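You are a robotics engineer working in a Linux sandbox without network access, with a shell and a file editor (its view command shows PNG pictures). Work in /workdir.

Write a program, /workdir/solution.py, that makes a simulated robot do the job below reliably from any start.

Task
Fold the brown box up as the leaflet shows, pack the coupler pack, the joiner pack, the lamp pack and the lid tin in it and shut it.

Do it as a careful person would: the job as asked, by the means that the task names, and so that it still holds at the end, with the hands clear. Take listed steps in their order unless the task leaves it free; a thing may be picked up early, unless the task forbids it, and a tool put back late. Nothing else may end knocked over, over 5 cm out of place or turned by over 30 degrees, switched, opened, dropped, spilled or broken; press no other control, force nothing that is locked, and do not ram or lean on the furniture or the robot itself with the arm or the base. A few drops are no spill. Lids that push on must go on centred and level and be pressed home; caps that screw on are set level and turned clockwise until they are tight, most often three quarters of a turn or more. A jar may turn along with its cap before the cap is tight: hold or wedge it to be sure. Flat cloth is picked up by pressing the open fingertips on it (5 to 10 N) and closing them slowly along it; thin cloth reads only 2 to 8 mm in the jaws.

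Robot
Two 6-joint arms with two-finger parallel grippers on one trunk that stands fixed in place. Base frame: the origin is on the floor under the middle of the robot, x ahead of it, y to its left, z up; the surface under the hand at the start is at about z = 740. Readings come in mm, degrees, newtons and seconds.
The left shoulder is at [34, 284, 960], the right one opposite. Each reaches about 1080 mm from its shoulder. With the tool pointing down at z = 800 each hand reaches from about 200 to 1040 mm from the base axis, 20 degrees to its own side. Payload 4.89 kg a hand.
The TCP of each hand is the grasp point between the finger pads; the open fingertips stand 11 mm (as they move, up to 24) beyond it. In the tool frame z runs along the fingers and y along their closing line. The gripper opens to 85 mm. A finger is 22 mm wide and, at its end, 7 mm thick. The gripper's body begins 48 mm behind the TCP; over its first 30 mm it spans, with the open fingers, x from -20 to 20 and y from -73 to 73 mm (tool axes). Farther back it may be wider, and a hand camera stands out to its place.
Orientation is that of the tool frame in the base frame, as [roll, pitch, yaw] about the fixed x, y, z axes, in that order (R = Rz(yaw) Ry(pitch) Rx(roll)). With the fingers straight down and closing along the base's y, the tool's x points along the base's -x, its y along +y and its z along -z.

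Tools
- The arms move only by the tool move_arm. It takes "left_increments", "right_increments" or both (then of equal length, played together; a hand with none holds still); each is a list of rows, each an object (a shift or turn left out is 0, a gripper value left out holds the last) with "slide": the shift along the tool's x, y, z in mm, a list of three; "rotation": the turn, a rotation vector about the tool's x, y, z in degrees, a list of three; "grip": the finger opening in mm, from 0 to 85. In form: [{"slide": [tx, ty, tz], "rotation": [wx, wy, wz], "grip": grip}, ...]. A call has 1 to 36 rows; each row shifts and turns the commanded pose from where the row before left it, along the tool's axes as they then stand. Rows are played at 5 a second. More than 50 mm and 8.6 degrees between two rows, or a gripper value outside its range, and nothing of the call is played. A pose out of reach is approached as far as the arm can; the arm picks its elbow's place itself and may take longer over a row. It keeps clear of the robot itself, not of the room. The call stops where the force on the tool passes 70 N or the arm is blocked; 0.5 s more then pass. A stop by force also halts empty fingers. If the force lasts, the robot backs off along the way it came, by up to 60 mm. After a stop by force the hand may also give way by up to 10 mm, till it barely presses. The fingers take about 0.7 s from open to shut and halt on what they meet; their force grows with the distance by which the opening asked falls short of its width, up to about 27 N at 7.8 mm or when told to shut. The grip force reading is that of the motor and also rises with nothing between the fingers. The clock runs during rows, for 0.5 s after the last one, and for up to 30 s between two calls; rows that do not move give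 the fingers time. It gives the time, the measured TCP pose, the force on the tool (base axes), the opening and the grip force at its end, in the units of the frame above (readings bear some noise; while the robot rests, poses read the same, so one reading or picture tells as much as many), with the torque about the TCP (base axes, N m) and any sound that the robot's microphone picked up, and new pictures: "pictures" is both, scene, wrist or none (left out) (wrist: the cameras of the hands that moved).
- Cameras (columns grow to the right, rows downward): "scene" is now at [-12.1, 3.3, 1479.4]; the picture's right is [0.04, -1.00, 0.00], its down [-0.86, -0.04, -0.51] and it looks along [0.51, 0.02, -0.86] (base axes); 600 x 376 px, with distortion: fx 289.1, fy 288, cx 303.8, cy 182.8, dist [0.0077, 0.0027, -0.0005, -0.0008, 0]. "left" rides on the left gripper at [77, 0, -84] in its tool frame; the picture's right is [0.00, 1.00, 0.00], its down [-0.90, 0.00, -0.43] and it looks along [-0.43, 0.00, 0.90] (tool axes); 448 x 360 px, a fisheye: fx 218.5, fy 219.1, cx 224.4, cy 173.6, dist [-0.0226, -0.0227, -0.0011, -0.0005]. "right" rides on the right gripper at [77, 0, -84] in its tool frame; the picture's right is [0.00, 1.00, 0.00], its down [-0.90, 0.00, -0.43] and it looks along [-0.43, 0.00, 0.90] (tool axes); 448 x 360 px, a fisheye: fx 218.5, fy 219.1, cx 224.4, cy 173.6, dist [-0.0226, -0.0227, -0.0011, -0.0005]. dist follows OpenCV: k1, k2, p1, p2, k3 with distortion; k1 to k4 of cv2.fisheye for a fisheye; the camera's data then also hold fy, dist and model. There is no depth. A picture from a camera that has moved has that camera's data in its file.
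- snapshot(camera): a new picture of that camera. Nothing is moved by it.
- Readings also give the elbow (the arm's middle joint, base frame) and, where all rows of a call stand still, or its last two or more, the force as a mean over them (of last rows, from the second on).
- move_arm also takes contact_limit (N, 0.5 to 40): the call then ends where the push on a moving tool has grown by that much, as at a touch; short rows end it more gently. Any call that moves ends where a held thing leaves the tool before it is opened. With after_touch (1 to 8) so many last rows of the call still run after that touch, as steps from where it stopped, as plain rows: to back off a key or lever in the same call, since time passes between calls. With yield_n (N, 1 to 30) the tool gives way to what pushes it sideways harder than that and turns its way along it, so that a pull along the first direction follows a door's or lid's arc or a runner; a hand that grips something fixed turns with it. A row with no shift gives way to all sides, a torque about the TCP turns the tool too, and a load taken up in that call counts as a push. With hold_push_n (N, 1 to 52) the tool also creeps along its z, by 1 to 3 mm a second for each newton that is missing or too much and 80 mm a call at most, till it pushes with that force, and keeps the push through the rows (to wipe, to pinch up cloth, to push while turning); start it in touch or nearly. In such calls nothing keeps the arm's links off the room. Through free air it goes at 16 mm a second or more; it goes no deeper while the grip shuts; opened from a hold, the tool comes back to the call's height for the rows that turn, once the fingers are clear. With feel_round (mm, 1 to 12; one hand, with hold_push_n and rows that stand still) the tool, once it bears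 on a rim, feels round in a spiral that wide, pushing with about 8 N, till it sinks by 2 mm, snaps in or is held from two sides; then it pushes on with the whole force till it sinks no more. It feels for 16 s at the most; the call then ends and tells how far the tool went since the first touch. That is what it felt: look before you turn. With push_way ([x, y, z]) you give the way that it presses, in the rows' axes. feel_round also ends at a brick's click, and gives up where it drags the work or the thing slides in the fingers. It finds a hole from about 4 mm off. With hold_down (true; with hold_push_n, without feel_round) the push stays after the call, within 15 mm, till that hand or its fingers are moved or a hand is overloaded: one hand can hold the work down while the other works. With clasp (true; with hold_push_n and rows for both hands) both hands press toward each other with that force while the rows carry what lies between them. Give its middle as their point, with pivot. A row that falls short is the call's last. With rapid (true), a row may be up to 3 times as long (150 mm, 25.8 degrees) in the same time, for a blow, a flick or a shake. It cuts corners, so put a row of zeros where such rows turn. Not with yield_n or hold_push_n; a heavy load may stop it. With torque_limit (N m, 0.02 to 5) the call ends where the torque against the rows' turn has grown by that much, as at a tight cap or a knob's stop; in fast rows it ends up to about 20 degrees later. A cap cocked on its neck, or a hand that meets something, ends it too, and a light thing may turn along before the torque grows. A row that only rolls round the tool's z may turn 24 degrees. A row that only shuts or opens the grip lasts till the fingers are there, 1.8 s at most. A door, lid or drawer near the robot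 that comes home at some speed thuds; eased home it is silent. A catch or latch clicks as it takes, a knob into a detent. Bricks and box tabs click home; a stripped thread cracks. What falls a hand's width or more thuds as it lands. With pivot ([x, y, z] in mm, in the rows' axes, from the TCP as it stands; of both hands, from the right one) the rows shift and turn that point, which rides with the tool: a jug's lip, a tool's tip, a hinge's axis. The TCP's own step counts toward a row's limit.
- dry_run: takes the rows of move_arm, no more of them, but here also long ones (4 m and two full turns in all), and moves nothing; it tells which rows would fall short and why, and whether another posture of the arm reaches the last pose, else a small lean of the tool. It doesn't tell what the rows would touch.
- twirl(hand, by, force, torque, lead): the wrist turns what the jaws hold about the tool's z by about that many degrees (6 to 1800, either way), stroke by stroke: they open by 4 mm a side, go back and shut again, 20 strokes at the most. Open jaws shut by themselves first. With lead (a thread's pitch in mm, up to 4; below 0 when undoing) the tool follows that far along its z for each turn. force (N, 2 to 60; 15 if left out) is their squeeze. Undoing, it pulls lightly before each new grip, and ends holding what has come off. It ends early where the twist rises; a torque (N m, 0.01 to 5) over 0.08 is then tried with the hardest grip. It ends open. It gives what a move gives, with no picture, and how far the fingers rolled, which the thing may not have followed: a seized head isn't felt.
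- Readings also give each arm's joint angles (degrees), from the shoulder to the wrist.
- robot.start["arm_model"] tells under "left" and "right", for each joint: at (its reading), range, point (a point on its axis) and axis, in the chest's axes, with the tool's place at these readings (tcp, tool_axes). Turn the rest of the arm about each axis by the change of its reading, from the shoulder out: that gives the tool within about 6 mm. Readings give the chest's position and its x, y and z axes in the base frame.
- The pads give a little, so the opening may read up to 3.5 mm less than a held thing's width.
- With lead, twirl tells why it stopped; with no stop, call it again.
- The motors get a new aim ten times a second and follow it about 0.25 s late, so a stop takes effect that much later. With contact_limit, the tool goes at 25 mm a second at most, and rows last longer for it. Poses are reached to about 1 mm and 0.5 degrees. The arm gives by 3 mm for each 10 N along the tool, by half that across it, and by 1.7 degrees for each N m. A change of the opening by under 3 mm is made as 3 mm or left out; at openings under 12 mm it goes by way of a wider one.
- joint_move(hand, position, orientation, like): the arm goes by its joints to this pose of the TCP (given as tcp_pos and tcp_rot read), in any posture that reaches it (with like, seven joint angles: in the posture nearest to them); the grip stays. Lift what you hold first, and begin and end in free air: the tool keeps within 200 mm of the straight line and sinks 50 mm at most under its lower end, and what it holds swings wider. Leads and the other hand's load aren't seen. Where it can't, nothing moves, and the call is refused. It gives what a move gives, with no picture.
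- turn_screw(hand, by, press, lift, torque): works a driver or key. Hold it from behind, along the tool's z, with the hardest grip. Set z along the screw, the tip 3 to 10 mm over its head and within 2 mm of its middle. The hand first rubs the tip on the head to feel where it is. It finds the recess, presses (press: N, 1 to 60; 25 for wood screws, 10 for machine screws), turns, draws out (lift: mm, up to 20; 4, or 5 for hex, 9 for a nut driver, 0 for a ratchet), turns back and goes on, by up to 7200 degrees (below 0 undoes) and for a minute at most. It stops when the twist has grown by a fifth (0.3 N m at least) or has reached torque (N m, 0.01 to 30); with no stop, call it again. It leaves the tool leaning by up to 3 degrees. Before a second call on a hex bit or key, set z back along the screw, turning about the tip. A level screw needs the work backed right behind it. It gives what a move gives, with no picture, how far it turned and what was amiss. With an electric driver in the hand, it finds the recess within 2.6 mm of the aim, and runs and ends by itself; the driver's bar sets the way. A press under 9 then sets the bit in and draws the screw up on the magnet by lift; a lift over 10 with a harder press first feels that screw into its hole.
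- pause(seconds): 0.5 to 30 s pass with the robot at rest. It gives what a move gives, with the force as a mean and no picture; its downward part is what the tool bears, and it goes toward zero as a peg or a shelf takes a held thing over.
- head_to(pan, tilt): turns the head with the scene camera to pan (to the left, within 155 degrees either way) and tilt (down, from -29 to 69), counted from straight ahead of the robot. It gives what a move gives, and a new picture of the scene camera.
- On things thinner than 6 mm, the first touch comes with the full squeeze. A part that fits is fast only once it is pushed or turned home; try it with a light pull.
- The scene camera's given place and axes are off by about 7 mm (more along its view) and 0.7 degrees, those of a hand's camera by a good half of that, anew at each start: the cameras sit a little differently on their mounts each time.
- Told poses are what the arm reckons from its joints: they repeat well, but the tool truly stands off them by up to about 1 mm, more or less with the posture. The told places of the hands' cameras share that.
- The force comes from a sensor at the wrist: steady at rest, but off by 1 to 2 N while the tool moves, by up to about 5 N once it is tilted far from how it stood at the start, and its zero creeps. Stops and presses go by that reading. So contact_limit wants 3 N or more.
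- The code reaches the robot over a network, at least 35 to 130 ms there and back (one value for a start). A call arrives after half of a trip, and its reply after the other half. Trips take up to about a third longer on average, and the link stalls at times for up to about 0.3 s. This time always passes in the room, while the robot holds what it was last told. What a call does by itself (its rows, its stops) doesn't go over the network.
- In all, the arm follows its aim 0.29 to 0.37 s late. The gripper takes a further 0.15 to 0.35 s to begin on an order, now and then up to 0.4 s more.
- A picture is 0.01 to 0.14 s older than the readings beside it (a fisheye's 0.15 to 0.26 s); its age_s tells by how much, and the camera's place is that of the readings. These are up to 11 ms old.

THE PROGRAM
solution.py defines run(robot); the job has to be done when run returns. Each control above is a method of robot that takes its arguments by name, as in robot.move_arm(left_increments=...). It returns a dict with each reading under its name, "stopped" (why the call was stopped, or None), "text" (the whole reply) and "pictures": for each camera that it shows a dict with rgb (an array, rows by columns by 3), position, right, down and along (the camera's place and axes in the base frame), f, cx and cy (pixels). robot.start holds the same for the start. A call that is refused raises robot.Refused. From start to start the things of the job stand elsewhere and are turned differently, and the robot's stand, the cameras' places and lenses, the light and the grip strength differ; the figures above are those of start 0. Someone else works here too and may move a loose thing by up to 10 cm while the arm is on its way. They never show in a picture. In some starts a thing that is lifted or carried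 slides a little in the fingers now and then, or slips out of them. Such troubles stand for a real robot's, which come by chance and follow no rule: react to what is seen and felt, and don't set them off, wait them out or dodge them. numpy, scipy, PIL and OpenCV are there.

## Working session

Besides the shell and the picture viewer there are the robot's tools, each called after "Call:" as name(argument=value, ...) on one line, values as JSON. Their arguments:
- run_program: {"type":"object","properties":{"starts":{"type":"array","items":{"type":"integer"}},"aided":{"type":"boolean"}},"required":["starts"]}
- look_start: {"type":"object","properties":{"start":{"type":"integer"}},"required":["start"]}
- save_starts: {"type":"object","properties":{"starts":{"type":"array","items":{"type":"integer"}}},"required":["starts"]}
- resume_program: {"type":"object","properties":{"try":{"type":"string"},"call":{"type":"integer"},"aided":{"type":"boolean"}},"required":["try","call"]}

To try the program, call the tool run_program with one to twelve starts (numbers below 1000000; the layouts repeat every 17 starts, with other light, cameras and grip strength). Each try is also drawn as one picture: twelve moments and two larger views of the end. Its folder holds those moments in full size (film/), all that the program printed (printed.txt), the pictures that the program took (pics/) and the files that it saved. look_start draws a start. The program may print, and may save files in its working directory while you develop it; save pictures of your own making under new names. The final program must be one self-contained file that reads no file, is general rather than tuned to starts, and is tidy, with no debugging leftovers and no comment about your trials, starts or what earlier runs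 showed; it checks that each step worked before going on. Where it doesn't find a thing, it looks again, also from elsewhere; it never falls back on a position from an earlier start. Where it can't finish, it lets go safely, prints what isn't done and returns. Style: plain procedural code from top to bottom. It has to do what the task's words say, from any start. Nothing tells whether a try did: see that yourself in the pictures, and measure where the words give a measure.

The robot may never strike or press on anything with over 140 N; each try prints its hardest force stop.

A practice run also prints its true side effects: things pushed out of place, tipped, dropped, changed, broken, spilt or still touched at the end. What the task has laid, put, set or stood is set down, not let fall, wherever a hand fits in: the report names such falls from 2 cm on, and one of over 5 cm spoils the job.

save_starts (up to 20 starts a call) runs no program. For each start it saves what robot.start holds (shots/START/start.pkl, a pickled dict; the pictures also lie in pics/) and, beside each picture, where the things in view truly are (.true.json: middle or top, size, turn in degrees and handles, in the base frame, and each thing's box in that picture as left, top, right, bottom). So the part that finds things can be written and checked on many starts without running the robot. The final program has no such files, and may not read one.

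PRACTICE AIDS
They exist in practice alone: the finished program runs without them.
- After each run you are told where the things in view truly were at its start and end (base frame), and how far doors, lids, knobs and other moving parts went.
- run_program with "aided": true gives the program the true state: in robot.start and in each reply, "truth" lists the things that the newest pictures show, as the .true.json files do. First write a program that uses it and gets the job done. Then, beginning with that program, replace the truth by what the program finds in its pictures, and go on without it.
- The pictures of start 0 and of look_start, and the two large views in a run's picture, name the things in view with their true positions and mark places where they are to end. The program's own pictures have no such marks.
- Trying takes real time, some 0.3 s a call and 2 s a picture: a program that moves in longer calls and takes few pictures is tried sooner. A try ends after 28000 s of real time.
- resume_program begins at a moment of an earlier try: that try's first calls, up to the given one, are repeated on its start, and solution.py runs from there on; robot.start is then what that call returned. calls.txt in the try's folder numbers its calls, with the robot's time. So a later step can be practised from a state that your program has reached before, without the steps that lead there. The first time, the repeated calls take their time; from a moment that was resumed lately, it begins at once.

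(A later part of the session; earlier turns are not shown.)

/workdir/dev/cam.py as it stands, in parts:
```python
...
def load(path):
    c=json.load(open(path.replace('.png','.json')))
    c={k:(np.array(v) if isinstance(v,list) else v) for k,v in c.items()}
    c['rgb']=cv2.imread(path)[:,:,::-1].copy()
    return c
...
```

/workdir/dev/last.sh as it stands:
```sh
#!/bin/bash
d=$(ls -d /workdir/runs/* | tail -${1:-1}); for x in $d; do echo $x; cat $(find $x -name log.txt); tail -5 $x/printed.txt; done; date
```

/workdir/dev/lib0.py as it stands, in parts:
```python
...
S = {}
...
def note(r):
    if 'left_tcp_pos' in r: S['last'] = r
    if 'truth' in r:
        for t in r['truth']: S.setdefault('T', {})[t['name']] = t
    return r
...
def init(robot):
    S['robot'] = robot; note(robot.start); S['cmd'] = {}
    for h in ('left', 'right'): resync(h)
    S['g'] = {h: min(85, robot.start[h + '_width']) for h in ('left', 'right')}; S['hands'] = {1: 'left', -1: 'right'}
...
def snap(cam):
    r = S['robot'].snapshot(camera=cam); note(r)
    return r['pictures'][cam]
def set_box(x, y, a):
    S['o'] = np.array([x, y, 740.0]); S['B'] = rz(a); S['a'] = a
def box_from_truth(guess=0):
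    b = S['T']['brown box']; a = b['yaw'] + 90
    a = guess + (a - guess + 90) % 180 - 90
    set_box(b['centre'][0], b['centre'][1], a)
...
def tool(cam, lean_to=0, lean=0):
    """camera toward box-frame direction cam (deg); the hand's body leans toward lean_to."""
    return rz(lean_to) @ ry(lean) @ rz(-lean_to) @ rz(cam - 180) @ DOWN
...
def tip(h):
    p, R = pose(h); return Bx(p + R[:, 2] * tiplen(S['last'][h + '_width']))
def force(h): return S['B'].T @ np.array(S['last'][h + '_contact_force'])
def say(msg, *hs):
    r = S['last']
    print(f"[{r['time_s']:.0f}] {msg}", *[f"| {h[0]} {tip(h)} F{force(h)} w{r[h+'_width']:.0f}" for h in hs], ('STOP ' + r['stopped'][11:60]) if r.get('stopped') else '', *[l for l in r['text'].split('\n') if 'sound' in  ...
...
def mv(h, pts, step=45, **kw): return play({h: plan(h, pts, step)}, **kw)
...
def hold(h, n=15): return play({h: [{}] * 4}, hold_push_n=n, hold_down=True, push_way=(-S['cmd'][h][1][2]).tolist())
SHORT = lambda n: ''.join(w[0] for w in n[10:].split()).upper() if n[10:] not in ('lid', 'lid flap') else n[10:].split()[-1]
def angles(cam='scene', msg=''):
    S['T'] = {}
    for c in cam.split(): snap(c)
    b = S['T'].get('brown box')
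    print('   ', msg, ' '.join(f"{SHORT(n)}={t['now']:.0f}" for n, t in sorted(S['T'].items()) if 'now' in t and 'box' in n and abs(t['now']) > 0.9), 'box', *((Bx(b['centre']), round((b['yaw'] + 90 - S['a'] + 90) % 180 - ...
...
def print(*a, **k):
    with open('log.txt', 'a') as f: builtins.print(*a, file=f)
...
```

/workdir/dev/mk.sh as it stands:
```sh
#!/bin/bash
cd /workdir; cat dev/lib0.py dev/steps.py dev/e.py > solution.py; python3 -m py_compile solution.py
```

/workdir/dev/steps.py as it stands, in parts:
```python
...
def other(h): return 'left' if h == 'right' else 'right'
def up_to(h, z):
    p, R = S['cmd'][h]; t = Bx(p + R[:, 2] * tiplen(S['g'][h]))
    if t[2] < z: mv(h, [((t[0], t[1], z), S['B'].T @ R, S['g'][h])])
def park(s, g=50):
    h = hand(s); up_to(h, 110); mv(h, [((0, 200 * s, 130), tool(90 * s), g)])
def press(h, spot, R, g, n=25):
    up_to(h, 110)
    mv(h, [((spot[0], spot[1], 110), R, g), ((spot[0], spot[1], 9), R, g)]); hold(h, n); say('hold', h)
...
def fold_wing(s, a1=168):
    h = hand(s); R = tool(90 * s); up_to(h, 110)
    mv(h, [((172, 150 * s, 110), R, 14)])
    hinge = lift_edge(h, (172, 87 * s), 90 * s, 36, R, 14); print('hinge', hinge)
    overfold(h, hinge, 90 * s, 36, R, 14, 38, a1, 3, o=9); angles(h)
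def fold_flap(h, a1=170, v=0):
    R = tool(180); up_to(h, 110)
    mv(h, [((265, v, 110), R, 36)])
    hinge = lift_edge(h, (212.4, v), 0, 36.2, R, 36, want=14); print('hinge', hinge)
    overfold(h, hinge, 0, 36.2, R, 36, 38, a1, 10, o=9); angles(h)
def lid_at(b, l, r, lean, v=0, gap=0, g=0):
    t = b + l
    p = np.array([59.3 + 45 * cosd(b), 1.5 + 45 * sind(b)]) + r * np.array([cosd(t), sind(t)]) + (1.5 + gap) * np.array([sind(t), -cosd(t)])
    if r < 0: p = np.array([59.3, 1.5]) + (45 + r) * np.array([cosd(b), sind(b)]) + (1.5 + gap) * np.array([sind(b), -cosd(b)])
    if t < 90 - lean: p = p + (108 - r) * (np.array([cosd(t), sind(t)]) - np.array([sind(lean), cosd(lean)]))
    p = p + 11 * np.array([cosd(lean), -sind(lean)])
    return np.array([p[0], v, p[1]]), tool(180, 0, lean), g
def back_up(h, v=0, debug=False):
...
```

Call:
resume_program(try="033_start0", call=280, aided=true)

```text
start 0: the program ran to its end; ended at 432 s after 18 calls; force stops 0; side effects: none; picture: runs/036_start0/film.png
truly, at the start (base frame, mm): brown box middle [433.0, -70.0, 741.0], turned -86.0 degrees; coupler pack middle [382.0, 185.0, 749.0], turned -80.0 degrees; brown box inside top [435.0, -70.0, 743.0], turned -86.0 degrees; joiner pack middle [504.0, 131.0, 749.0], turned 135.0 degrees; lamp pack middle [571.0, -254.0, 749.0], turned -46.0 degrees; lid tin middle [400.0, -284.0, 749.0], turned 128.0 degrees; folded red t-shirt middle [390.0, -487.0, 771.0], turned 1.0 degrees; brown box left back ear middle [506.0, 49.0, 741.0], turned to 0.0 degrees (shut 90.0, open 0.0); folded red t-shirt middle [397.0, -477.0, 750.0], turned -1.0 degrees; brown box left lid wing middle [587.0, 44.0, 741.0], turned to 0.0 degrees (shut 90.0, open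 0.0); brown box left side middle [426.0, 44.0, 741.0], turned to 0.0 degrees (shut 90.0, open 0.0); brown box right back ear middle [522.0, -178.0, 741.0], turned to 0.0 degrees (shut 90.0, open 0.0); brown box right side middle [441.0, -184.0, 741.0], turned to 0.0 degrees (shut 90.0, open 0.0); brown box right lid wing middle [601.0, -162.0, 741.0], turned to 0.0 degrees (shut 90.0, open 0.0); brown box left front ear middle [341.0, 38.0, 741.0], turned to -0.0 degrees (shut 90.0, open 0.0); brown box right front ear middle [357.0, -189.0, 741.0], turned to -0.0 degrees (shut 90.0, open 0.0)
truly, at the end (base frame, mm): brown box middle [433.0, -70.0, 741.0], turned -87.0 degrees; coupler pack middle [382.0, 185.0, 749.0], turned -80.0 degrees; joiner pack middle [504.0, 131.0, 749.0], turned 135.0 degrees; lamp pack middle [571.0, -254.0, 749.0], turned -46.0 degrees; lid tin middle [400.0, -284.0, 749.0], turned 128.0 degrees; brown box wall top middle [378.0, -73.0, 787.0], turned to 78.4 degrees (shut 90.0, open 0.0); brown box lid flap middle [386.0, -72.0, 775.0], turned to 89.3 degrees (shut 90.0, open 0.0); brown box front wall middle [374.0, -73.0, 764.0], turned to 89.5 degrees (shut 90.0, open 0.0); brown box inner wall middle [381.0, -73.0, 766.0], turned to 100.5 degrees (shut 90.0, open 0.0); brown box lid middle [441.0, -69.0, 790.0], turned to 89.5 degrees (shut 90.0, open 0.0); brown box left side middle [429.0, 22.0, 764.0], turned to 89.7 degrees (shut 90.0, open 0.0); brown box right side middle [438.0, -161.0, 764.0], turned to 89.6 degrees (shut 90.0, open 0.0); brown box back wall middle [494.0, -67.0, 764.0], turned to 86.9 degrees (shut 90.0, open 0.0); folded red t-shirt middle [390.0, -487.0, 771.0], turned 1.0 degrees; box leaflet middle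 [837.0, -37.0, 873.0], turned -77.0 degrees; folded red t-shirt middle [397.0, -477.0, 750.0], turned -1.0 degrees
truly, parts that move: brown box left back ear turns from 90 (shut) to 0 (open) degrees: 0 at the start, 0 to 0 on the way, 0 at the end; brown box left lid wing turns from 90 (shut) to 0 (open) degrees: 0 at the start, 0 to 0 on the way, 0 at the end; brown box left side turns from 90 (shut) to 0 (open) degrees: 0 at the start, 0 to 89.7 on the way, 89.7 at the end; brown box right back ear turns from 90 (shut) to 0 (open) degrees: 0 at the start, 0 to 0 on the way, 0 at the end; brown box right side turns from 90 (shut) to 0 (open) degrees: 0 at the start, 0 to 89.6 on the way, 89.6 at the end; brown box right lid wing turns from 90 (shut) to 0 (open) degrees: 0 at the start, 0 to 0 on the way, 0 at the end; brown box left front ear turns from 90 (shut) to 0 (open) degrees: -0 at the start, -0 to -0 on the way, -0 at the end; brown box right front ear turns from 90 (shut) to 0 (open) degrees: -0 at the start, -0 to -0 on the way, -0 at the end
```

```bash
cd /workdir; dev/last.sh 2
```

```text
/workdir/runs/035_start0
[407] start | r [ -8.5 -23.5  44.4] F[-2.2 -0.7  5.9] w0 
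     FW=90 IW=100 LS=90 lid=94 flap=86 RS=90 WT=78 box [-1.   0.1  1. ] 0.0 0
     FW=90 IW=100 LS=90 lid=89 flap=90 RS=90 WT=78 box
     FW=90 IW=100 LS=90 lid=89 flap=90 RS=90 WT=78 box [-1.   0.1  1. ] 0.0 0
     FW=90 IW=100 LS=90 lid=89 flap=90 RS=90 WT=78 box [-1.   0.1  1. ] 0.0 0
     BW=87 FW=90 IW=100 LS=90 lid=89 flap=90 RS=90 WT=78 box [-1.   0.1  1. ] 0.0 0
/workdir/runs/036_start0
[408] start | r [ -7.8 -23.6  44. ] F[-2.6  1.1 14.4] w0 
     FW=90 IW=100 LS=90 lid=94 flap=85 RS=90 WT=78 box [-1.   0.1  1. ] 0.0 0
     FW=90 IW=100 LS=90 lid=90 flap=89 RS=90 WT=78 box [-1.   0.1  1. ] 0.0 0
     BW=87 FW=90 IW=100 LS=90 lid=90 flap=89 RS=90 WT=78 box [-1.   0.1  1. ] 0.0 0
     BW=87 FW=90 IW=100 LS=90 lid=90 flap=89 RS=90 WT=78 box [-1.   0.1  1. ] 0.0 0
     BW=87 FW=90 IW=100 LS=90 lid=90 flap=89 RS=90 WT=78 box [-1.   0.1  1. ] 0.0 0
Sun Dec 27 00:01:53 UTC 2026
```

```bash
cd /workdir; cat runs/032_start0/calls.txt | awk '$1>265' | tr '\n' ';'
cat > dev/e.py <<'EOF'
def ang():
    S['T'] = {}
    for c in ('left', 'right', 'scene'): snap(c)
    print('    ', ' '.join(f"{SHORT(n)}={t['now']:.1f}" for n, t in sorted(S['T'].items()) if 'now' in t and 'box' in n), S['T'].get('brown box lid', {}).get('centre'))
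def run(robot):
    init(robot); set_box(434, -70, 3)
    say('start', 'right'); ang()
    t = tip('right'); R = tool(180)
    for z in (42, 40, 38, 36, 40, 44, 46, 48, 50, 52, 54, 58, 66, 90):
        r = mv('right', [((t[0], t[1], z), R, 0)]); robot.pause(seconds=0.5); say(f'{z}', 'right'); ang()
        if z == 36: print(r['text'])
EOF
dev/mk.sh
```

```text
266 409.9 s move_arm;267 410.0 s snapshot;268 410.0 s snapshot;269 411.1 s move_arm;270 411.2 s snapshot;271 411.2 s snapshot;272 412.3 s move_arm;273 412.4 s snapshot;274 412.4 s snapshot;275 413.3 s move_arm;276 413.4 s snapshot;277 413.4 s snapshot;278 414.3 s move_arm;279 414.4 s snapshot;280 414.4 s snapshot;281 415.3 s move_arm;282 415.4 s snapshot;283 415.4 s snapshot;284 416.3 s move_arm;285 416.3 s snapshot;286 416.4 s snapshot;287 421.9 s pause;288 422.9 s move_arm;289 422.9 s snapshot;290 422.9 s snapshot;291 424.0 s move_arm;292 424.1 s snapshot;293 424.1 s snapshot;294 424.2 s snapshot;295 434.7 s pause;296 437.8 s move_arm;297 438.9 s move_arm;298 442.0 s move_arm;299 442.0 s snapshot;300 442.1 s snapshot;
```

Call:
resume_program(try="032_start0", call=284, aided=true)

```text
start 0: the program ran to its end; ended at 446 s after 73 calls; force stops 0; side effects: spares box lid is still touched; picture: runs/037_start0/film.png
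truly, at the start (base frame, mm): brown box middle [433.0, -70.0, 741.0], turned -86.0 degrees; coupler pack middle [382.0, 185.0, 749.0], turned -80.0 degrees; brown box inside top [435.0, -70.0, 743.0], turned -86.0 degrees; joiner pack middle [504.0, 131.0, 749.0], turned 135.0 degrees; lamp pack middle [571.0, -254.0, 749.0], turned -46.0 degrees; lid tin middle [400.0, -284.0, 749.0], turned 128.0 degrees; folded red t-shirt middle [390.0, -487.0, 771.0], turned 1.0 degrees; brown box left back ear middle [506.0, 49.0, 741.0], turned to 0.0 degrees (shut 90.0, open 0.0); folded red t-shirt middle [397.0, -477.0, 750.0], turned -1.0 degrees; brown box left lid wing middle [587.0, 44.0, 741.0], turned to 0.0 degrees (shut 90.0, open 0.0); brown box left side middle [426.0, 44.0, 741.0], turned to 0.0 degrees (shut 90.0, open 0.0); brown box right back ear middle [522.0, -178.0, 741.0], turned to 0.0 degrees (shut 90.0, open 0.0); brown box right side middle [441.0, -184.0, 741.0], turned to 0.0 degrees (shut 90.0, open 0.0); brown box right lid wing middle [601.0, -162.0, 741.0], turned to 0.0 degrees (shut 90.0, open 0.0); brown box left front ear middle [341.0, 38.0, 741.0], turned to -0.0 degrees (shut 90.0, open 0.0); brown box right front ear middle [357.0, -189.0, 741.0], turned to -0.0 degrees (shut 90.0, open 0.0)
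truly, at the end (base frame, mm): brown box middle [427.0, -72.0, 741.0], turned -87.0 degrees; coupler pack middle [382.0, 185.0, 749.0], turned -80.0 degrees; joiner pack middle [504.0, 131.0, 749.0], turned 135.0 degrees; lamp pack middle [571.0, -254.0, 749.0], turned -46.0 degrees; lid tin middle [400.0, -284.0, 749.0], turned 128.0 degrees; brown box lid middle [444.0, -71.0, 812.0], turned to 68.3 degrees (shut 90.0, open 0.0); brown box lid flap middle [390.0, -74.0, 820.0], turned to 97.5 degrees (shut 90.0, open 0.0); brown box wall top middle [372.0, -75.0, 787.0], turned to 78.2 degrees (shut 90.0, open 0.0); brown box front wall middle [368.0, -75.0, 764.0], turned to 89.5 degrees (shut 90.0, open 0.0); brown box inner wall middle [375.0, -74.0, 766.0], turned to 100.7 degrees (shut 90.0, open 0.0); brown box right lid wing middle [438.0, -157.0, 799.0], turned to 94.3 degrees (shut 90.0, open 0.0); brown box back wall middle [489.0, -69.0, 764.0], turned to 83.4 degrees (shut 90.0, open 0.0); brown box left lid wing middle [430.0, 14.0, 799.0], turned to 94.0 degrees (shut 90.0, open 0.0); brown box right side middle [432.0, -164.0, 764.0], turned to 89.6 degrees (shut 90.0, open 0.0); brown box right back ear middle [486.0, -136.0, 764.0], turned to 89.1 degrees (shut 90.0, open 0.0); brown box left side middle [423.0, 20.0, 764.0], turned to 89.6 degrees (shut 90.0, open 0.0)
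truly, parts that move: brown box left back ear turns from 90 (shut) to 0 (open) degrees: 0 at the start, 0 to 91.3 on the way, 90.9 at the end; brown box left lid wing turns from 90 (shut) to 0 (open) degrees: 0 at the start, 0 to 94.1 on the way, 94 at the end; brown box left side turns from 90 (shut) to 0 (open) degrees: 0 at the start, 0 to 89.6 on the way, 89.6 at the end; brown box right back ear turns from 90 (shut) to 0 (open) degrees: 0 at the start, 0 to 90.1 on the way, 89.1 at the end; brown box right side turns from 90 (shut) to 0 (open) degrees: 0 at the start, 0 to 89.6 on the way, 89.6 at the end; brown box right lid wing turns from 90 (shut) to 0 (open) degrees: 0 at the start, 0 to 94.4 on the way, 94.3 at the end; brown box left front ear turns from 90 (shut) to 0 (open) degrees: -0 at the start, -0 to -0 on the way, -0 at the end; brown box right front ear turns from 90 (shut) to 0 (open) degrees: -0 at the start, -0 to -0 on the way, -0 at the end
```

Call:
resume_program(try="033_start0", call=277, aided=true)

```text
start 0: the program ran to its end; ended at 436 s after 73 calls; force stops 0; side effects: none; picture: runs/038_start0/film.png
truly, at the start (base frame, mm): brown box middle [433.0, -70.0, 741.0], turned -86.0 degrees; coupler pack middle [382.0, 185.0, 749.0], turned -80.0 degrees; brown box inside top [435.0, -70.0, 743.0], turned -86.0 degrees; joiner pack middle [504.0, 131.0, 749.0], turned 135.0 degrees; lamp pack middle [571.0, -254.0, 749.0], turned -46.0 degrees; lid tin middle [400.0, -284.0, 749.0], turned 128.0 degrees; folded red t-shirt middle [390.0, -487.0, 771.0], turned 1.0 degrees; brown box left back ear middle [506.0, 49.0, 741.0], turned to 0.0 degrees (shut 90.0, open 0.0); folded red t-shirt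 middle [397.0, -477.0, 750.0], turned -1.0 degrees; brown box left lid wing middle [587.0, 44.0, 741.0], turned to 0.0 degrees (shut 90.0, open 0.0); brown box left side middle [426.0, 44.0, 741.0], turned to 0.0 degrees (shut 90.0, open 0.0); brown box right back ear middle [522.0, -178.0, 741.0], turned to 0.0 degrees (shut 90.0, open 0.0); brown box right side middle [441.0, -184.0, 741.0], turned to 0.0 degrees (shut 90.0, open 0.0); brown box right lid wing middle [601.0, -162.0, 741.0], turned to 0.0 degrees (shut 90.0, open 0.0); brown box left front ear middle [341.0, 38.0, 741.0], turned to -0.0 degrees (shut 90.0, open 0.0); brown box right front ear middle [357.0, -189.0, 741.0], turned to -0.0 degrees (shut 90.0, open 0.0)
truly, at the end (base frame, mm): brown box middle [434.0, -70.0, 741.0], turned -87.0 degrees; coupler pack middle [382.0, 185.0, 749.0], turned -80.0 degrees; brown box inside top [435.0, -70.0, 743.0], turned -87.0 degrees; joiner pack middle [504.0, 131.0, 749.0], turned 135.0 degrees; lamp pack middle [571.0, -254.0, 749.0], turned -46.0 degrees; lid tin middle [400.0, -284.0, 749.0], turned 128.0 degrees; brown box wall top middle [378.0, -73.0, 787.0], turned to 78.4 degrees (shut 90.0, open 0.0); brown box lid middle [441.0, -70.0, 784.0], turned to 95.0 degrees (shut 90.0, open 0.0); brown box front wall middle [374.0, -73.0, 764.0], turned to 89.5 degrees (shut 90.0, open 0.0); brown box inner wall middle [381.0, -73.0, 766.0], turned to 100.5 degrees (shut 90.0, open 0.0); brown box lid flap middle [386.0, -72.0, 764.0], turned to 84.6 degrees (shut 90.0, open 0.0); brown box right side middle [438.0, -161.0, 764.0], turned to 89.7 degrees (shut 90.0, open 0.0); brown box back wall middle [494.0, -67.0, 764.0], turned to 87.4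 degrees (shut 90.0, open 0.0); brown box left side middle [429.0, 22.0, 764.0], turned to 89.7 degrees (shut 90.0, open 0.0); folded red t-shirt middle [397.0, -477.0, 750.0], turned -1.0 degrees; folded red t-shirt middle [390.0, -487.0, 771.0], turned 1.0 degrees
truly, parts that move: brown box left back ear turns from 90 (shut) to 0 (open) degrees: 0 at the start, 0 to 0 on the way, 0 at the end; brown box left lid wing turns from 90 (shut) to 0 (open) degrees: 0 at the start, 0 to 0 on the way, 0 at the end; brown box left side turns from 90 (shut) to 0 (open) degrees: 0 at the start, 0 to 89.7 on the way, 89.7 at the end; brown box right back ear turns from 90 (shut) to 0 (open) degrees: 0 at the start, 0 to 0 on the way, 0 at the end; brown box right side turns from 90 (shut) to 0 (open) degrees: 0 at the start, 0 to 89.7 on the way, 89.7 at the end; brown box right lid wing turns from 90 (shut) to 0 (open) degrees: 0 at the start, 0 to 0 on the way, 0 at the end; brown box left front ear turns from 90 (shut) to 0 (open) degrees: -0 at the start, -0 to -0 on the way, -0 at the end; brown box right front ear turns from 90 (shut) to 0 (open) degrees: -0 at the start, -0 to -0 on the way, -0 at the end
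```

```bash
cd /workdir; dev/last.sh 2 | cut -c1-220
```

```text
/workdir/runs/037_start0
[416] start | r [ -8.5 -15.5  44.3] F[-1.   0.6  5.8] w0 
     BW=90.5 FW=89.5 IW=100.6 LBE=90.9 LLW=94.1 LS=89.6 lid=93.2 flap=97.5 RBE=90.0 RLW=94.4 RS=89.5 WT=78.3 [438.0, -71.0, 783.0]
[417] 42 | r [ -8.4 -15.3  44.2] F[-1.1  0.7  5.6] w0 
     FW=89.5 IW=100.6 LS=89.6 lid=93.4 flap=97.3 RS=89.6 WT=78.3 [438.0, -71.0, 783.0]
[419] 40 | r [ -8.2 -15.3  44. ] F[-2.  -0.6 11.1] w0 
     FW=89.5 IW=100.6 LS=89.6 lid=93.7 flap=97.1 RS=89.6 WT=78.3 [438.0, -71.0, 783.0]
[422] 38 | r [ -7.8 -15.2  43.8] F[-3.4 -1.4 16.4] w0 
     FW=89.5 IW=100.6 LS=89.6 lid=94.1 flap=97.0 RS=89.6 WT=78.2 [439.0, -71.0, 783.0]
[424] 36 | r [ -7.5 -15.3  43.7] F[-2.2  0.8 21.3] w0 
     FW=89.5 IW=100.7 LS=89.6 lid=94.2 flap=97.2 RS=89.6 WT=78.2 [439.0, -71.0, 783.0]
time_s: 423.7
left_tcp_pos: [333.5, -60.8, 819.1]
left_tcp_rot: [-179.9, 25.1, -175.9]
left_contact_force: [1.8, 0.1, 0.2]
left_moment: [-0.02, 0.27, -0.05]
left_width: 0.0
left_gripper_force: 19.9
left_joint angles: [55.6, 25.9, 0.0, 120.6, 160.0, 111.4, 57.1]
left_elbow: [159.0, 263.0, 1342.1]
right_tcp_pos: [427.0, -85.6, 807.6]
right_tcp_rot: [-179.9, 0.8, -176.9]
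right_contact_force: [-2.2, 0.7, 21.3]
right_moment: [-0.02, -0.16, 0.02]
right_width: 0.0
right_gripper_force: 16.7
right_joint angles: [26.9, 19.2, 0.0, 123.8, 143.7, 90.4, 23.8]
right_elbow: [182.1, -350.0, 1360.9]
right joints allow a turn about the tool's z of: [150.0, -190.0]
chest position: [-0.4, 0.1, 960.0]
chest axes: [[1.0, 0.0, 0.0004], [0.0, 1.0, -0.0001], [-0.0004, 0.0001, 1.0]]
head pan, tilt: [2.5, 59.3]
[426] 40 | r [ -7.4 -15.2  44. ] F[ 0.1 -0.7 11.7] w0 
     FW=89.5 IW=100.7 LS=89.6 lid=94.2 flap=97.4 RS=89.6 WT=78.2 [439.0, -71.0, 783.0]
[428] 44 | r [ -8.6 -16.   44.4] F[-0.2  1.2  2.3] w0 
     FW=89.5 IW=100.7 LS=89.6 lid=93.9 flap=97.5 RS=89.6 WT=78.2 [438.0, -71.0, 783.0]
[430] 46 | r [ -8.4 -16.1  45.9] F[-0.3  0.6  1.7] w0 
     FW=89.5 IW=100.7 LS=89.6 lid=92.3 flap=97.5 RS=89.6 WT=78.2 [438.0, -71.0, 785.0]
[432] 48 | r [ -8.4 -16.1  48.5] F[-0.2  0.   0.7] w0 
     FW=89.5 IW=100.7 LS=89.6 lid=90.1 flap=97.5 RS=89.6 WT=78.2 [439.0, -71.0, 787.0]
[434] 50 | r [ -8.3 -16.2  49.7] F[0.  0.2 0.8] w0 
     FW=89.5 IW=100.7 LS=89.6 lid=89.3 flap=97.5 RS=89.6 WT=78.2 [439.0, -71.0, 788.0]
[436] 52 | r [ -8.4 -15.1  52. ] F[-0.1  0.1  1.1] w0 
     FW=89.5 IW=100.7 LS=89.6 lid=88.6 flap=97.5 RS=89.6 WT=78.2 [439.0, -71.0, 789.0]
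[438] 54 | r [ -8.2 -15.1  54.4] F[0.4 0.1 1.1] w0 
     FW=89.5 IW=100.7 LS=89.6 lid=86.9 flap=97.5 RS=89.6 WT=78.2 [440.0, -71.0, 791.0]
[440] 58 | r [ -8.3 -15.9  57.9] F[0.4 0.8 0.7] w0 
     FW=89.5 IW=100.7 LLW=94.1 LS=89.6 lid=85.6 flap=97.5 RS=89.6 WT=78.2 [441.0, -71.0, 793.0]
[443] 66 | r [ -9.  -15.6  65.8] F[0.  0.4 0.8] w0 
     FW=89.5 IW=100.7 LLW=94.1 LS=89.6 lid=81.3 flap=97.5 RLW=94.4 RS=89.6 WT=78.2 [440.0, -71.0, 798.0]
[445] 90 | r [ -8.6 -15.6  90. ] F[0.  0.3 0.8] w0 
     BW=83.4 FW=89.5 IW=100.7 LLW=94.0 LS=89.6 lid=68.3 flap=97.5 RBE=89.1 RLW=94.3 RS=89.6 WT=78.2 [444.0, -71.0, 812.0]
/workdir/runs/038_start0
[407] start | r [ -8.5 -23.5  44.4] F[-2.2 -0.7  5.9] w0 
     FW=89.5 IW=100.5 LS=89.6 lid=93.8 flap=86.3 RS=89.5 WT=78.4 [439.0, -69.0, 783.0]
[408] 42 | r [ -8.3 -23.6  44.4] F[-2.   1.7  7.2] w0 
     FW=89.5 IW=100.5 LS=89.7 lid=94.0 flap=86.0 RS=89.6 WT=78.4 [439.0, -70.0, 783.0]
[410] 40 | r [ -8.1 -23.6  44.3] F[-0.5  1.7  9.4] w0 
     FW=89.5 IW=100.5 LS=89.7 lid=94.1 flap=86.0 RS=89.6 WT=78.4 [439.0, -70.0, 783.0]
[412] 38 | r [ -8.1 -23.4  44. ] F[-2.  -1.5 14.7] w0 
     FW=89.5 IW=100.5 LS=89.7 lid=94.4 flap=85.6 RS=89.6 WT=78.4 [439.0, -70.0, 783.0]
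[414] 36 | r [ -7.6 -23.4  43.9] F[-2.3  0.4 19.5] w0 
     FW=89.5 IW=100.5 LS=89.7 lid=94.9 flap=84.9 RS=89.7 WT=78.4 [440.0, -69.0, 783.0]
time_s: 414.0
left_tcp_pos: [337.1, -33.1, 821.7]
left_tcp_rot: [-179.8, 11.8, -176.9]
left_contact_force: [1.0, -0.2, 0.3]
left_moment: [0.02, 0.15, -0.02]
left_width: 0.0
left_gripper_force: 22.1
left_joint angles: [48.1, 21.1, 0.0, 121.4, 150.1, 99.0, 50.6]
left_elbow: [157.0, 301.0, 1356.1]
right_tcp_pos: [427.4, -93.8, 807.8]
right_tcp_rot: [179.9, 0.5, -177.1]
right_contact_force: [-2.3, 0.3, 19.5]
right_moment: [-0.05, -0.18, -0.01]
right_width: 0.0
right_gripper_force: 17.0
right_joint angles: [25.8, 18.7, 0.0, 124.5, 143.6, 90.0, 22.9]
right_elbow: [179.9, -354.9, 1363.0]
right joints allow a turn about the tool's z of: [150.0, -190.0]
chest position: [-0.4, -0.0, 960.0]
chest axes: [[1.0, 0.0, 0.0003], [0.0, 1.0, -0.0001], [-0.0003, 0.0001, 1.0]]
head pan, tilt: [2.5, 59.3]
[416] 40 | r [ -7.1 -23.3  44. ] F[-0.6  1.5 10.3] w0 
     FW=89.5 IW=100.5 LS=89.7 lid=95.0 flap=84.9 RS=89.7 WT=78.4 [440.0, -70.0, 783.0]
[418] 44 | r [ -7.6 -23.6  44.5] F[0.3 1.1 2.7] w0 
     FW=89.5 IW=100.5 LS=89.7 lid=94.9 flap=84.9 RS=89.7 WT=78.4 [440.0, -70.0, 783.0]
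[420] 46 | r [ -8.6 -24.1  45.6] F[0.  0.1 1. ] w0 
     FW=89.5 IW=100.5 LS=89.7 lid=95.0 flap=84.6 RS=89.7 WT=78.4 [441.0, -70.0, 784.0]
[422] 48 | r [ -8.5 -24.   47.5] F[-0.1 -0.1  0.1] w0 STOP row 1 (right hand): the held thing left the tool;
     FW=89.5 IW=100.5 LS=89.7 lid=95.0 flap=84.6 RS=89.7 WT=78.4 [441.0, -70.0, 784.0]
[425] 50 | r [ -8.3 -23.6  49.5] F[ 0.8 -0.1  0.2] w0 
     FW=89.5 IW=100.5 LS=89.7 lid=95.0 flap=84.6 RS=89.7 WT=78.4 [441.0, -70.0, 784.0]
[427] 52 | r [ -8.4 -23.7  51.5] F[-0.1  0.1  0.2] w0 
     BW=87.4 FW=89.5 IW=100.5 LS=89.7 lid=95.0 flap=84.6 RS=89.7 WT=78.4 [441.0, -70.0, 784.0]
[429] 54 | r [ -8.6 -22.9  54.6] F[-0.2  0.   0.3] w0 
     BW=87.4 FW=89.5 IW=100.5 LS=89.7 lid=95.0 flap=84.6 RS=89.7 WT=78.4 [441.0, -70.0, 784.0]
[431] 58 | r [ -8.3 -23.1  57.4] F[-0.1  0.1  0.3] w0 
     FW=89.5 IW=100.5 LS=89.7 lid=95.0 flap=84.6 RS=89.7 WT=78.4 [441.0, -70.0, 784.0]
[433] 66 | r [ -8.7 -23.3  66.3] F[-0.1  0.3 -0.1] w0 
     BW=87.4 FW=89.5 IW=100.5 LS=89.7 lid=95.0 flap=84.6 RS=89.7 WT=78.4 [441.0, -70.0, 784.0]
[435] 90 | r [ -8.8 -23.8  90. ] F[-0.2 -0.2  0. ] w0 
     BW=87.4 FW=89.5 IW=100.5 LS=89.7 lid=95.0 flap=84.6 RS=89.7 WT=78.4 [441.0, -70.0, 784.0]
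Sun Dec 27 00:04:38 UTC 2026
```

```bash
cd /workdir; cat > dev/e.py <<'EOF'
def ang():
    S['T'] = {}
    for c in ('left', 'right', 'scene'): snap(c)
    print('    ', ' '.join(f"{SHORT(n)}={t['now']:.1f}" for n, t in sorted(S['T'].items()) if 'now' in t and 'box' in n), S['T'].get('brown box lid', {}).get('centre'))
def close_lid():
    R = tool(180, 180, 8)
    mv('left', [((-60, 40, 110), R, 0), ((-60, 40, 53), R, 0)]); hold('left', 15); say('corner', 'left')
    back_up('right', -25, True); box_from_truth()
    h = 'right'; v = -25; r = 85
    mv(h, [lid_at(b, l, rr, lean, v) for b, l, rr, lean in [(40, 0, 92, 25), (60, 0, 92, 25), (75, 0, 88, 25), (90, 0, r, 25), (90, 15, r, 20), (90, 30, r, 20)]], step=10)
    for b, l, rr, lean in [(90, 38, r, 20), (90, 44, r, 20), (90, 50, r, 20), (90, 56, r, 18), (90, 64, r, 14), (90, 70, r, 10), (90, 74, r, 10), (90, 79, r, 10)]:
        mv(h, [lid_at(b, l, rr, lean, v)], step=5); say(f'{b} {l}', h, other(h)); angles(h + ' ' + other(h))
        if force(h)[2] > 15: return
    mv('left', [((-66, 40, 54), R, 0), ((-90, 40, 60), R, 0)]); angles('left right')
    for b, l, rr, lean in [(90, 82, r, 7), (90, 86, r, 4), (90, 88, r, 0), (90, 90, r, 0)]:
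        mv(h, [lid_at(b, l, rr, lean, v)], step=5); say(f'{b} {l}', h, other(h)); angles(h + ' ' + other(h))
        if force(h)[2] > 15: break
    note(S['robot'].pause(seconds=5))
    up_to('right', 55); ang()
    up_to('right', 65); ang()
    up_to('right', 140); ang()
    note(S['robot'].pause(seconds=10)); park(-1); park(1); ang()
def run(robot):
    init(robot); snap('scene'); box_from_truth(0)
    park(1); park(-1)
    press('left', (115, 10), tool(180, 180, 25), 20, 32); fold_flap('right', 120, v=-10); park(-1); park(1)
    press('left', (150, 35), tool(90, 90, 15), 20, 30)
    fold_wing(-1); park(-1); park(1)
    press('right', (150, -35), tool(-90, -90, 15), 20, 30); fold_wing(1); park(1); park(-1); angles(); box_from_truth()
    close_lid()
EOF
dev/mk.sh
```

```text
(no output)
```

Call:
resume_program(try="022_start0", call=166, aided=true)

```text
start 0: the program ran to its end; ended at 437 s after 142 calls; force stops 0; side effects: none; picture: runs/039_start0/film.png
truly, at the start (base frame, mm): brown box middle [433.0, -70.0, 741.0], turned -86.0 degrees; coupler pack middle [382.0, 185.0, 749.0], turned -80.0 degrees; brown box inside top [435.0, -70.0, 743.0], turned -86.0 degrees; joiner pack middle [504.0, 131.0, 749.0], turned 135.0 degrees; lamp pack middle [571.0, -254.0, 749.0], turned -46.0 degrees; lid tin middle [400.0, -284.0, 749.0], turned 128.0 degrees; folded red t-shirt middle [390.0, -487.0, 771.0], turned 1.0 degrees; brown box left back ear middle [506.0, 49.0, 741.0], turned to 0.0 degrees (shut 90.0, open 0.0); folded red t-shirt middle [397.0, -477.0, 750.0], turned -1.0 degrees; brown box left lid wing middle [587.0, 44.0, 741.0], turned to 0.0 degrees (shut 90.0, open 0.0); brown box left side middle [426.0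, 44.0, 741.0], turned to 0.0 degrees (shut 90.0, open 0.0); brown box right back ear middle [522.0, -178.0, 741.0], turned to 0.0 degrees (shut 90.0, open 0.0); brown box right side middle [441.0, -184.0, 741.0], turned to 0.0 degrees (shut 90.0, open 0.0); brown box right lid wing middle [601.0, -162.0, 741.0], turned to 0.0 degrees (shut 90.0, open 0.0); brown box left front ear middle [341.0, 38.0, 741.0], turned to -0.0 degrees (shut 90.0, open 0.0); brown box right front ear middle [357.0, -189.0, 741.0], turned to -0.0 degrees (shut 90.0, open 0.0)
truly, at the end (base frame, mm): brown box middle [434.0, -69.0, 741.0], turned -87.0 degrees; coupler pack middle [382.0, 185.0, 749.0], turned -80.0 degrees; brown box inside top [436.0, -69.0, 743.0], turned -87.0 degrees; joiner pack middle [504.0, 131.0, 749.0], turned 135.0 degrees; lamp pack middle [571.0, -254.0, 749.0], turned -46.0 degrees; lid tin middle [400.0, -284.0, 749.0], turned 128.0 degrees; brown box right side middle [440.0, -161.0, 764.0], turned to 88.7 degrees (shut 90.0, open 0.0); brown box left side middle [429.0, 22.0, 764.0], turned to 88.7 degrees (shut 90.0, open 0.0); brown box right back ear middle [496.0, -132.0, 764.0], turned to 84.7 degrees (shut 90.0, open 0.0); brown box left back ear middle [485.0, 0.0, 764.0], turned to 91.3 degrees (shut 90.0, open 0.0); brown box wall top middle [379.0, -73.0, 787.0], turned to 78.7 degrees (shut 90.0, open 0.0); brown box right lid wing middle [600.0, -145.0, 758.0], turned to 94.5 degrees (shut 90.0, open 0.0); brown box left lid wing middle [590.0, 26.0, 758.0], turned to 94.3 degrees (shut 90.0, open 0.0); brown box inner wall middle [382.0, -72.0, 766.0], turned to 100.2 degrees (shut 90.0, open 0.0); brown box front wall middle [375.0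, -73.0, 764.0], turned to 89.5 degrees (shut 90.0, open 0.0); folded red t-shirt middle [390.0, -487.0, 771.0], turned 1.0 degrees
truly, parts that move: brown box left back ear turns from 90 (shut) to 0 (open) degrees: 0 at the start, 0 to 91.4 on the way, 91.3 at the end; brown box left lid wing turns from 90 (shut) to 0 (open) degrees: 0 at the start, 0 to 165.1 on the way, 94.3 at the end; brown box left side turns from 90 (shut) to 0 (open) degrees: 0 at the start, 0 to 88.8 on the way, 88.7 at the end; brown box right back ear turns from 90 (shut) to 0 (open) degrees: 0 at the start, 0 to 84.7 on the way, 84.7 at the end; brown box right side turns from 90 (shut) to 0 (open) degrees: 0 at the start, 0 to 88.8 on the way, 88.7 at the end; brown box right lid wing turns from 90 (shut) to 0 (open) degrees: 0 at the start, 0 to 165.3 on the way, 94.5 at the end; brown box left front ear turns from 90 (shut) to 0 (open) degrees: -0 at the start, -0 to 90.6 on the way, 90.6 at the end; brown box right front ear turns from 90 (shut) to 0 (open) degrees: -0 at the start, -0 to 90.7 on the way, 90.7 at the end
```

```bash
cd /workdir; dev/last.sh | tail -38 | cut -c1-200
python3 - <<'EOF'
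import json, numpy as np
for s in range(17):
    T=json.load(open(f'shots/{s}/pics/000_scene.true.json'))['things']
    for c in ('left','right'): T+=json.load(open(f'shots/{s}/pics/000_{c}.true.json'))['things']
    D={t['name']:t for t in T}
    b=D['brown box']; a=np.radians(b['yaw']+90); R=np.array([[np.cos(a),np.sin(a)],[-np.sin(a),np.cos(a)]])
    print(s,b['centre'],b['yaw']+90,b['size'],*[f"{n[:4]}{(R@(np.array(D[n]['centre'][:2])-b['centre'][:2])).round().astype(int).tolist()}{[int(x) for x in D[n]['size']] if s<2 or 'leaf' in n else ''}" for n in ('coupler pack','joiner pack','lamp pack','lid tin','box leaflet') if n in D])
    print('     ',{n:(D[n].get('centre'),D[n].get('size')) for n in D if 'brown' not in n and 'pack' not in n and 'tin' not in n and 'leaflet' not in n})
EOF
```

```text
[360] corner | l [-58.9  39.1  47.7] F[-0.7  3.2 16. ] w0 
[373] catch 0 7 | r [219.5 -24.9   3.5] F[ 4.5 -0.4  7.5] w37 
[375] lifted | r [133.5 -24.9 135.3] F[-0.2  0.6  0.4] w36 
hinge [ 53.9 -24.9   3.5]
     FW=91 IW=100 LBE=91 LFE=91 LS=89 RBE=85 RFE=91 RS=89 WT=79 box [-1.   0.1  1. ] 0.0 0
[384] back up | r [ 70.7 -25.2 133.7] F[1.  0.8 0.1] w36 
     FW=91 IW=100 LBE=91 LS=89 lid=-1 RBE=85 RLW=95 RS=89 WT=79 box [-1.   0.1  1. ] 0.0 0
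     FW=91 IW=100 LBE=91 LFE=91 LS=89 lid=-1 flap=18 RFE=91 RLW=95 WT=79 box [-1.   0.1  1. ] 0.0 0
[396] 90 38 | r [ 18.7 -24.3 110.7] F[0.4 0.8 0.3] w0 | l [-58.2  38.5  47.9] F[-0.7  0.8 14.2] w0 
     FW=91 IW=100 LBE=91 LS=89 lid=-1 RBE=85 RLW=95 RS=89 WT=79 box [0. 0. 1.] -1.0 0
[397] 90 44 | r [ 11.7 -24.5 104.2] F[0.8 0.3 0.8] w0 | l [-58.2  38.5  47.9] F[-0.9  1.1 14.9] w0 
     FW=91 IW=100 LBE=91 LS=89 lid=-1 RBE=85 RLW=95 RS=89 WT=79 box [0. 0. 1.] -1.0 0
[398] 90 50 | r [  5.6 -25.3  98.3] F[0.4 0.7 0.7] w0 | l [-58.2  38.5  47.9] F[-0.7  0.6 14. ] w0 
     FW=91 IW=100 LBE=91 LS=89 lid=-1 RBE=85 RLW=95 RS=89 WT=79 box [0. 0. 1.] -1.0 0
[400] 90 56 | r [  0.3 -25.   91.8] F[0.9 0.2 1. ] w0 | l [-58.3  38.5  47.9] F[ 0.2  0.7 14.4] w0 
     FW=90 IW=100 LBE=91 LS=89 lid=-1 RBE=85 RLW=95 RS=89 WT=79 box [0. 0. 1.] -1.0 0
[401] 90 64 | r [ -5.6 -24.9  82.2] F[0.1 0.7 0.9] w0 | l [-58.4  38.5  47.9] F[ 0.1  0.6 14.1] w0 
     FW=90 IW=100 LBE=91 LS=89 lid=-1 RBE=85 RLW=95 RS=89 WT=79 box [0. 0. 1.] -1.0 0
[402] 90 70 | r [ -9.3 -24.6  75.2] F[0.2 0.7 0.4] w0 | l [-58.4  38.5  47.9] F[ 0.4  0.9 14.1] w0 
     FW=90 IW=100 LBE=91 LS=89 lid=-1 RBE=85 RLW=95 RS=89 WT=79 box [0. 0. 1.] -1.0 0
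[403] 90 74 | r [-11.3 -25.2  69. ] F[0.2 0.8 0.9] w0 | l [-58.4  38.5  47.9] F[ 0.3  0.6 13.9] w0 
     FW=90 IW=100 LBE=91 LS=89 lid=-1 RBE=85 RLW=94 RS=89 WT=79 box [0. 0. 1.] -1.0 0
[405] 90 79 | r [-12.5 -25.   62.4] F[0.1 0.5 0.3] w0 | l [-58.4  38.5  47.9] F[ 0.1  1.  14.3] w0 
     FW=90 IW=100 LBE=91 LS=89 lid=-1 RBE=85 RLW=94 RS=89 WT=79 box [0. 0. 1.] -1.0 0
     FW=90 IW=100 LBE=91 LS=89 RBE=85 RLW=94 RS=89 WT=79 box [0. 0. 1.] -1.0 0
[407] 90 82 | r [-13.6 -25.4  58.1] F[-0.2  0.4  0.7] w0 | l [-90.6  41.2  58.4] F[ 0.9  0.6 -0.2] w0 
     FW=90 IW=100 LBE=91 LS=89 RBE=85 RLW=94 RS=89 WT=79 box [0. 0. 1.] -1.0 0
[408] 90 86 | r [-14.8 -25.2  53.3] F[-0.3  1.   0.6] w0 | l [-90.6  41.2  58.4] F[ 0.9  0.6 -0.1] w0 
     FW=90 IW=100 LBE=91 LS=89 RBE=85 RLW=94 RS=89 WT=79 box [0. 0. 1.] -1.0 0
[409] 90 88 | r [-14.4 -25.2  51. ] F[0.  0.  1.1] w0 | l [-90.6  41.2  58.4] F[0.9 0.2 0.2] w0 
     FW=90 IW=100 LBE=91 LS=89 RBE=85 RLW=94 RS=89 WT=79 box [0. 0. 1.] -1.0 0
[410] 90 90 | r [-14.4 -25.1  47.7] F[-0.1  0.3  0.7] w0 | l [-90.6  41.2  58.4] F[ 0.8  0.4 -0.2] w0 
     FW=90 IW=100 LBE=91 LS=89 RBE=85 RLW=94 RS=89 WT=79 box [0. 0. 1.] -1.0 0
     BW=0.6 FW=89.5 IW=100.2 LBE=91.3 LLW=94.3 LS=88.7 lid=-0.9 RBE=84.7 RLW=94.5 RS=88.7 WT=78.7 [592.0, -60.0, 742.0]
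     BW=0.6 FW=89.5 IW=100.2 LBE=91.3 LLW=94.3 LS=88.7 lid=-0.9 RBE=84.7 RS=88.7 WT=78.7 [592.0, -60.0, 742.0]
     BW=0.6 FW=89.5 IW=100.2 LBE=91.3 LLW=94.3 LS=88.7 lid=-0.9 RBE=84.7 RLW=94.5 RS=88.7 WT=78.7 [592.0, -60.0, 742.0]
     FW=89.5 IW=100.2 LBE=91.3 LLW=94.3 LS=88.7 RBE=84.7 RLW=94.5 RS=88.7 WT=78.7 None
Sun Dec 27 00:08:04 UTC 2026
0 [433.0, -70.0, 741.0] 4.0 [183.0, 118.0, 3.0] coup[-33, 258][62, 40, 19] join[85, 196][60, 36, 18] lamp[125, -193][52, 38, 19] lid [-48, -211][45, 45, 18]
      {'folded red t-shirt': ([397.0, -477.0, 750.0], [215.0, 244.0, 21.0])}
1 [463.0, -20.0, 741.0] 208.0 [183.0, 118.0, 3.0] coup[45, -293][62, 40, 19] join[96, -193][60, 36, 18] lamp[10, 217][52, 38, 19] lid [281, 76][45, 45, 18] box [-322, 77][420, 193, 265]
      {'red t-shirt': ([734.0, -550.0, 743.0], None), 'folded red t-shirt': ([347.0, -428.0, 750.0], [215.0, 244.0, 21.0])}
2 [372.0, 27.0, 741.0] 20.0 [183.0, 118.0, 3.0] coup[-6, 189] join[149, 233] lamp[11, -218] lid [-181, -167] box [415, -136][420, 193, 265]
      {}
3 [464.0, -110.0, 741.0] -2.0 [183.0, 118.0, 3.0] coup[-75, 241] join[120, 202] lamp[-20, -207] lid [-103, -225]
      {'folded red t-shirt': ([447.0, -527.0, 750.0], [215.0, 244.0, 21.0])}
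4 [634.0, -9.0, 741.0] 49.0 [183.0, 118.0, 3.0] coup[-115, 262] join[-34, 204] lamp[96, -212] lid [-104, -217]
      {}
5 [393.0, -2.0, 741.0] 5.0 [183.0, 118.0, 3.0] coup[-18, 205] join[108, 203] lamp[53, -191] lid [-146, -214] box [383, 44][420, 193, 265]
      {'folded red t-shirt': ([347.0, -427.0, 750.0], [215.0, 244.0, 21.0]), 'red t-shirt': ([734.0, -550.0, 743.0], None), 'door lever': ([1022.0, 512.0, 1021.0], None)}
6 [373.0, 15.0, 741.0] 8.0 [183.0, 118.0, 3.0] coup[-69, 217] join[61, 209] lamp[38, -249] lid [-66, -227]
      {}
7 [412.0, -111.0, 741.0] 2.0 [183.0, 118.0, 3.0] coup[8, 237] join[177, 170] lamp[87, -224] lid [-38, -210] box [393, 70][420, 193, 265]
      {'folded red t-shirt': ([397.0, -527.0, 750.0], [215.0, 244.0, 21.0])}
8 [454.0, -80.0, 741.0] -13.0 [183.0, 118.0, 3.0] coup[-146, 171] join[-37, 215] lamp[38, -214] lid [-56, -183]
      {'folded red t-shirt': ([390.0, -537.0, 771.0], [215.0, 244.0, 21.0])}
9 [493.0, 78.0, 741.0] 32.0 [183.0, 118.0, 3.0] coup[138, 178] join[123, 284] lamp[-19, -223] lid [-206, -108]
      {}
10 [409.0, 80.0, 741.0] 14.0 [183.0, 118.0, 3.0] coup[-40, 243] join[165, 188] lamp[41, -231] lid [-101, -247] box [462, -96][420, 193, 265]
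      {}
11 [487.0, 105.0, 741.0] 5.0 [183.0, 118.0, 3.0] coup[-127, 189] join[49, 240] lamp[53, -233] lid [-169, -203] box [389, -63][420, 193, 265]
      {'folded red t-shirt': ([397.0, -327.0, 750.0], [215.0, 244.0, 21.0])}
12 [623.0, -49.0, 741.0] 56.0 [183.0, 118.0, 3.0] coup[178, 184] join[23, 209] lamp[153, -226] lid [17, -222]
      {'folded red t-shirt': ([901.0, -340.0, 750.0], [215.0, 244.0, 21.0])}
13 [467.0, -121.0, 741.0] -55.0 [183.0, 118.0, 3.0] coup[-169, 256] join[-356, -19] lamp[31, -227] lid [-68, -198] box [97, 368][420, 193, 265]
      {'red t-shirt': ([734.0, -600.0, 743.0], None)}
14 [404.0, 4.0, 741.0] 4.0 [183.0, 118.0, 3.0] coup[-93, 175] join[40, 235] lamp[107, -194] lid [-29, -205] box [377, -18][420, 193, 265]
      {'door lever': ([1022.0, 511.0, 1021.0], None), 'folded red t-shirt': ([347.0, -428.0, 750.0], [215.0, 244.0, 21.0])}
15 [380.0, 3.0, 741.0] -9.0 [183.0, 118.0, 3.0] coup[-44, 224] join[74, 206] lamp[196, -214] lid [-63, -232] box [437, 77][420, 193, 265]
      {}
16 [422.0, 21.0, 741.0] 29.0 [183.0, 118.0, 3.0] coup[79, 218] join[207, 182] lamp[-88, -236] lid [104, -197]
      {'folded red t-shirt': ([447.0, -427.0, 750.0], [215.0, 244.0, 21.0]), 'red t-shirt': ([834.0, -550.0, 743.0], None)}
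```

```bash
cd /workdir; dev/last.sh | head -24 | cut -c1-200
```

```text
/workdir/runs/039_start0
[248] hold | l [116.1   9.3   7. ] F[-3.   2.6 29.7] w21 
[258] catch 1 1 | r [260.6 -10.6   0.6] F[12.8  0.7  2.8] w36 
[262] lifted | r [228.4 -10.9  38. ] F[ 4.4 -1.6  7.3] w37 
hinge [213.4 -10.6   0.6]
[267] overfolded | r [212.8 -10.1  27.8] F[3.4 1.5 2.1] w36 
     LBE=91 LS=89 flap=67 RBE=85 RS=89 box [-1.   0.1  2. ] 0.0 0
[293] hold | l [151.   34.8   5.2] F[-3.3  2.9 29.1] w21 
[300] catch 0 1 | r [ 172.5 -135.6    0.8] F[ -2.7 -10.8   3.3] w14 
[303] lifted | r [ 173.2 -102.9   36.5] F[ 0.7 -2.8  3.2] w14 
hinge [172.5 -88.6   0.8]
[310] overfolded | r [172.9 -73.3  10.1] F[ 0.4 -0.7  3.8] w14 
     IW=100 LBE=91 LS=89 flap=67 RBE=85 RLW=95 RS=89 box [0. 0. 2.] 0.0 0
[326] hold | r [151.5 -35.3   5.4] F[-4.7 -0.7 28.3] w22 
[332] catch 0 2 | l [171.5 134.2   0.4] F[-1.8 11.6  4.6] w14 
[336] lifted | l [171.8 101.7  36.1] F[-0.6  3.3  3.3] w14 
hinge [171.5  87.2   0.4]
[342] overfolded | l [171.6  71.8  10.3] F[1.9 1.2 3.1] w14 
     IW=100 LBE=91 LLW=94 LS=89 flap=67 RBE=85 RLW=95 RS=89 box [0. 0. 2.] 0.0 0
     FW=90 IW=100 LBE=91 LLW=94 LS=89 RBE=85 RLW=95 RS=89 WT=78 box [0. 0. 2.] 0.0 0
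[360] corner | l [-58.9  39.1  47.7] F[-0.7  3.2 16. ] w0 
[373] catch 0 7 | r [219.5 -24.9   3.5] F[ 4.5 -0.4  7.5] w37 
[375] lifted | r [133.5 -24.9 135.3] F[-0.2  0.6  0.4] w36 
hinge [ 53.9 -24.9   3.5]
```

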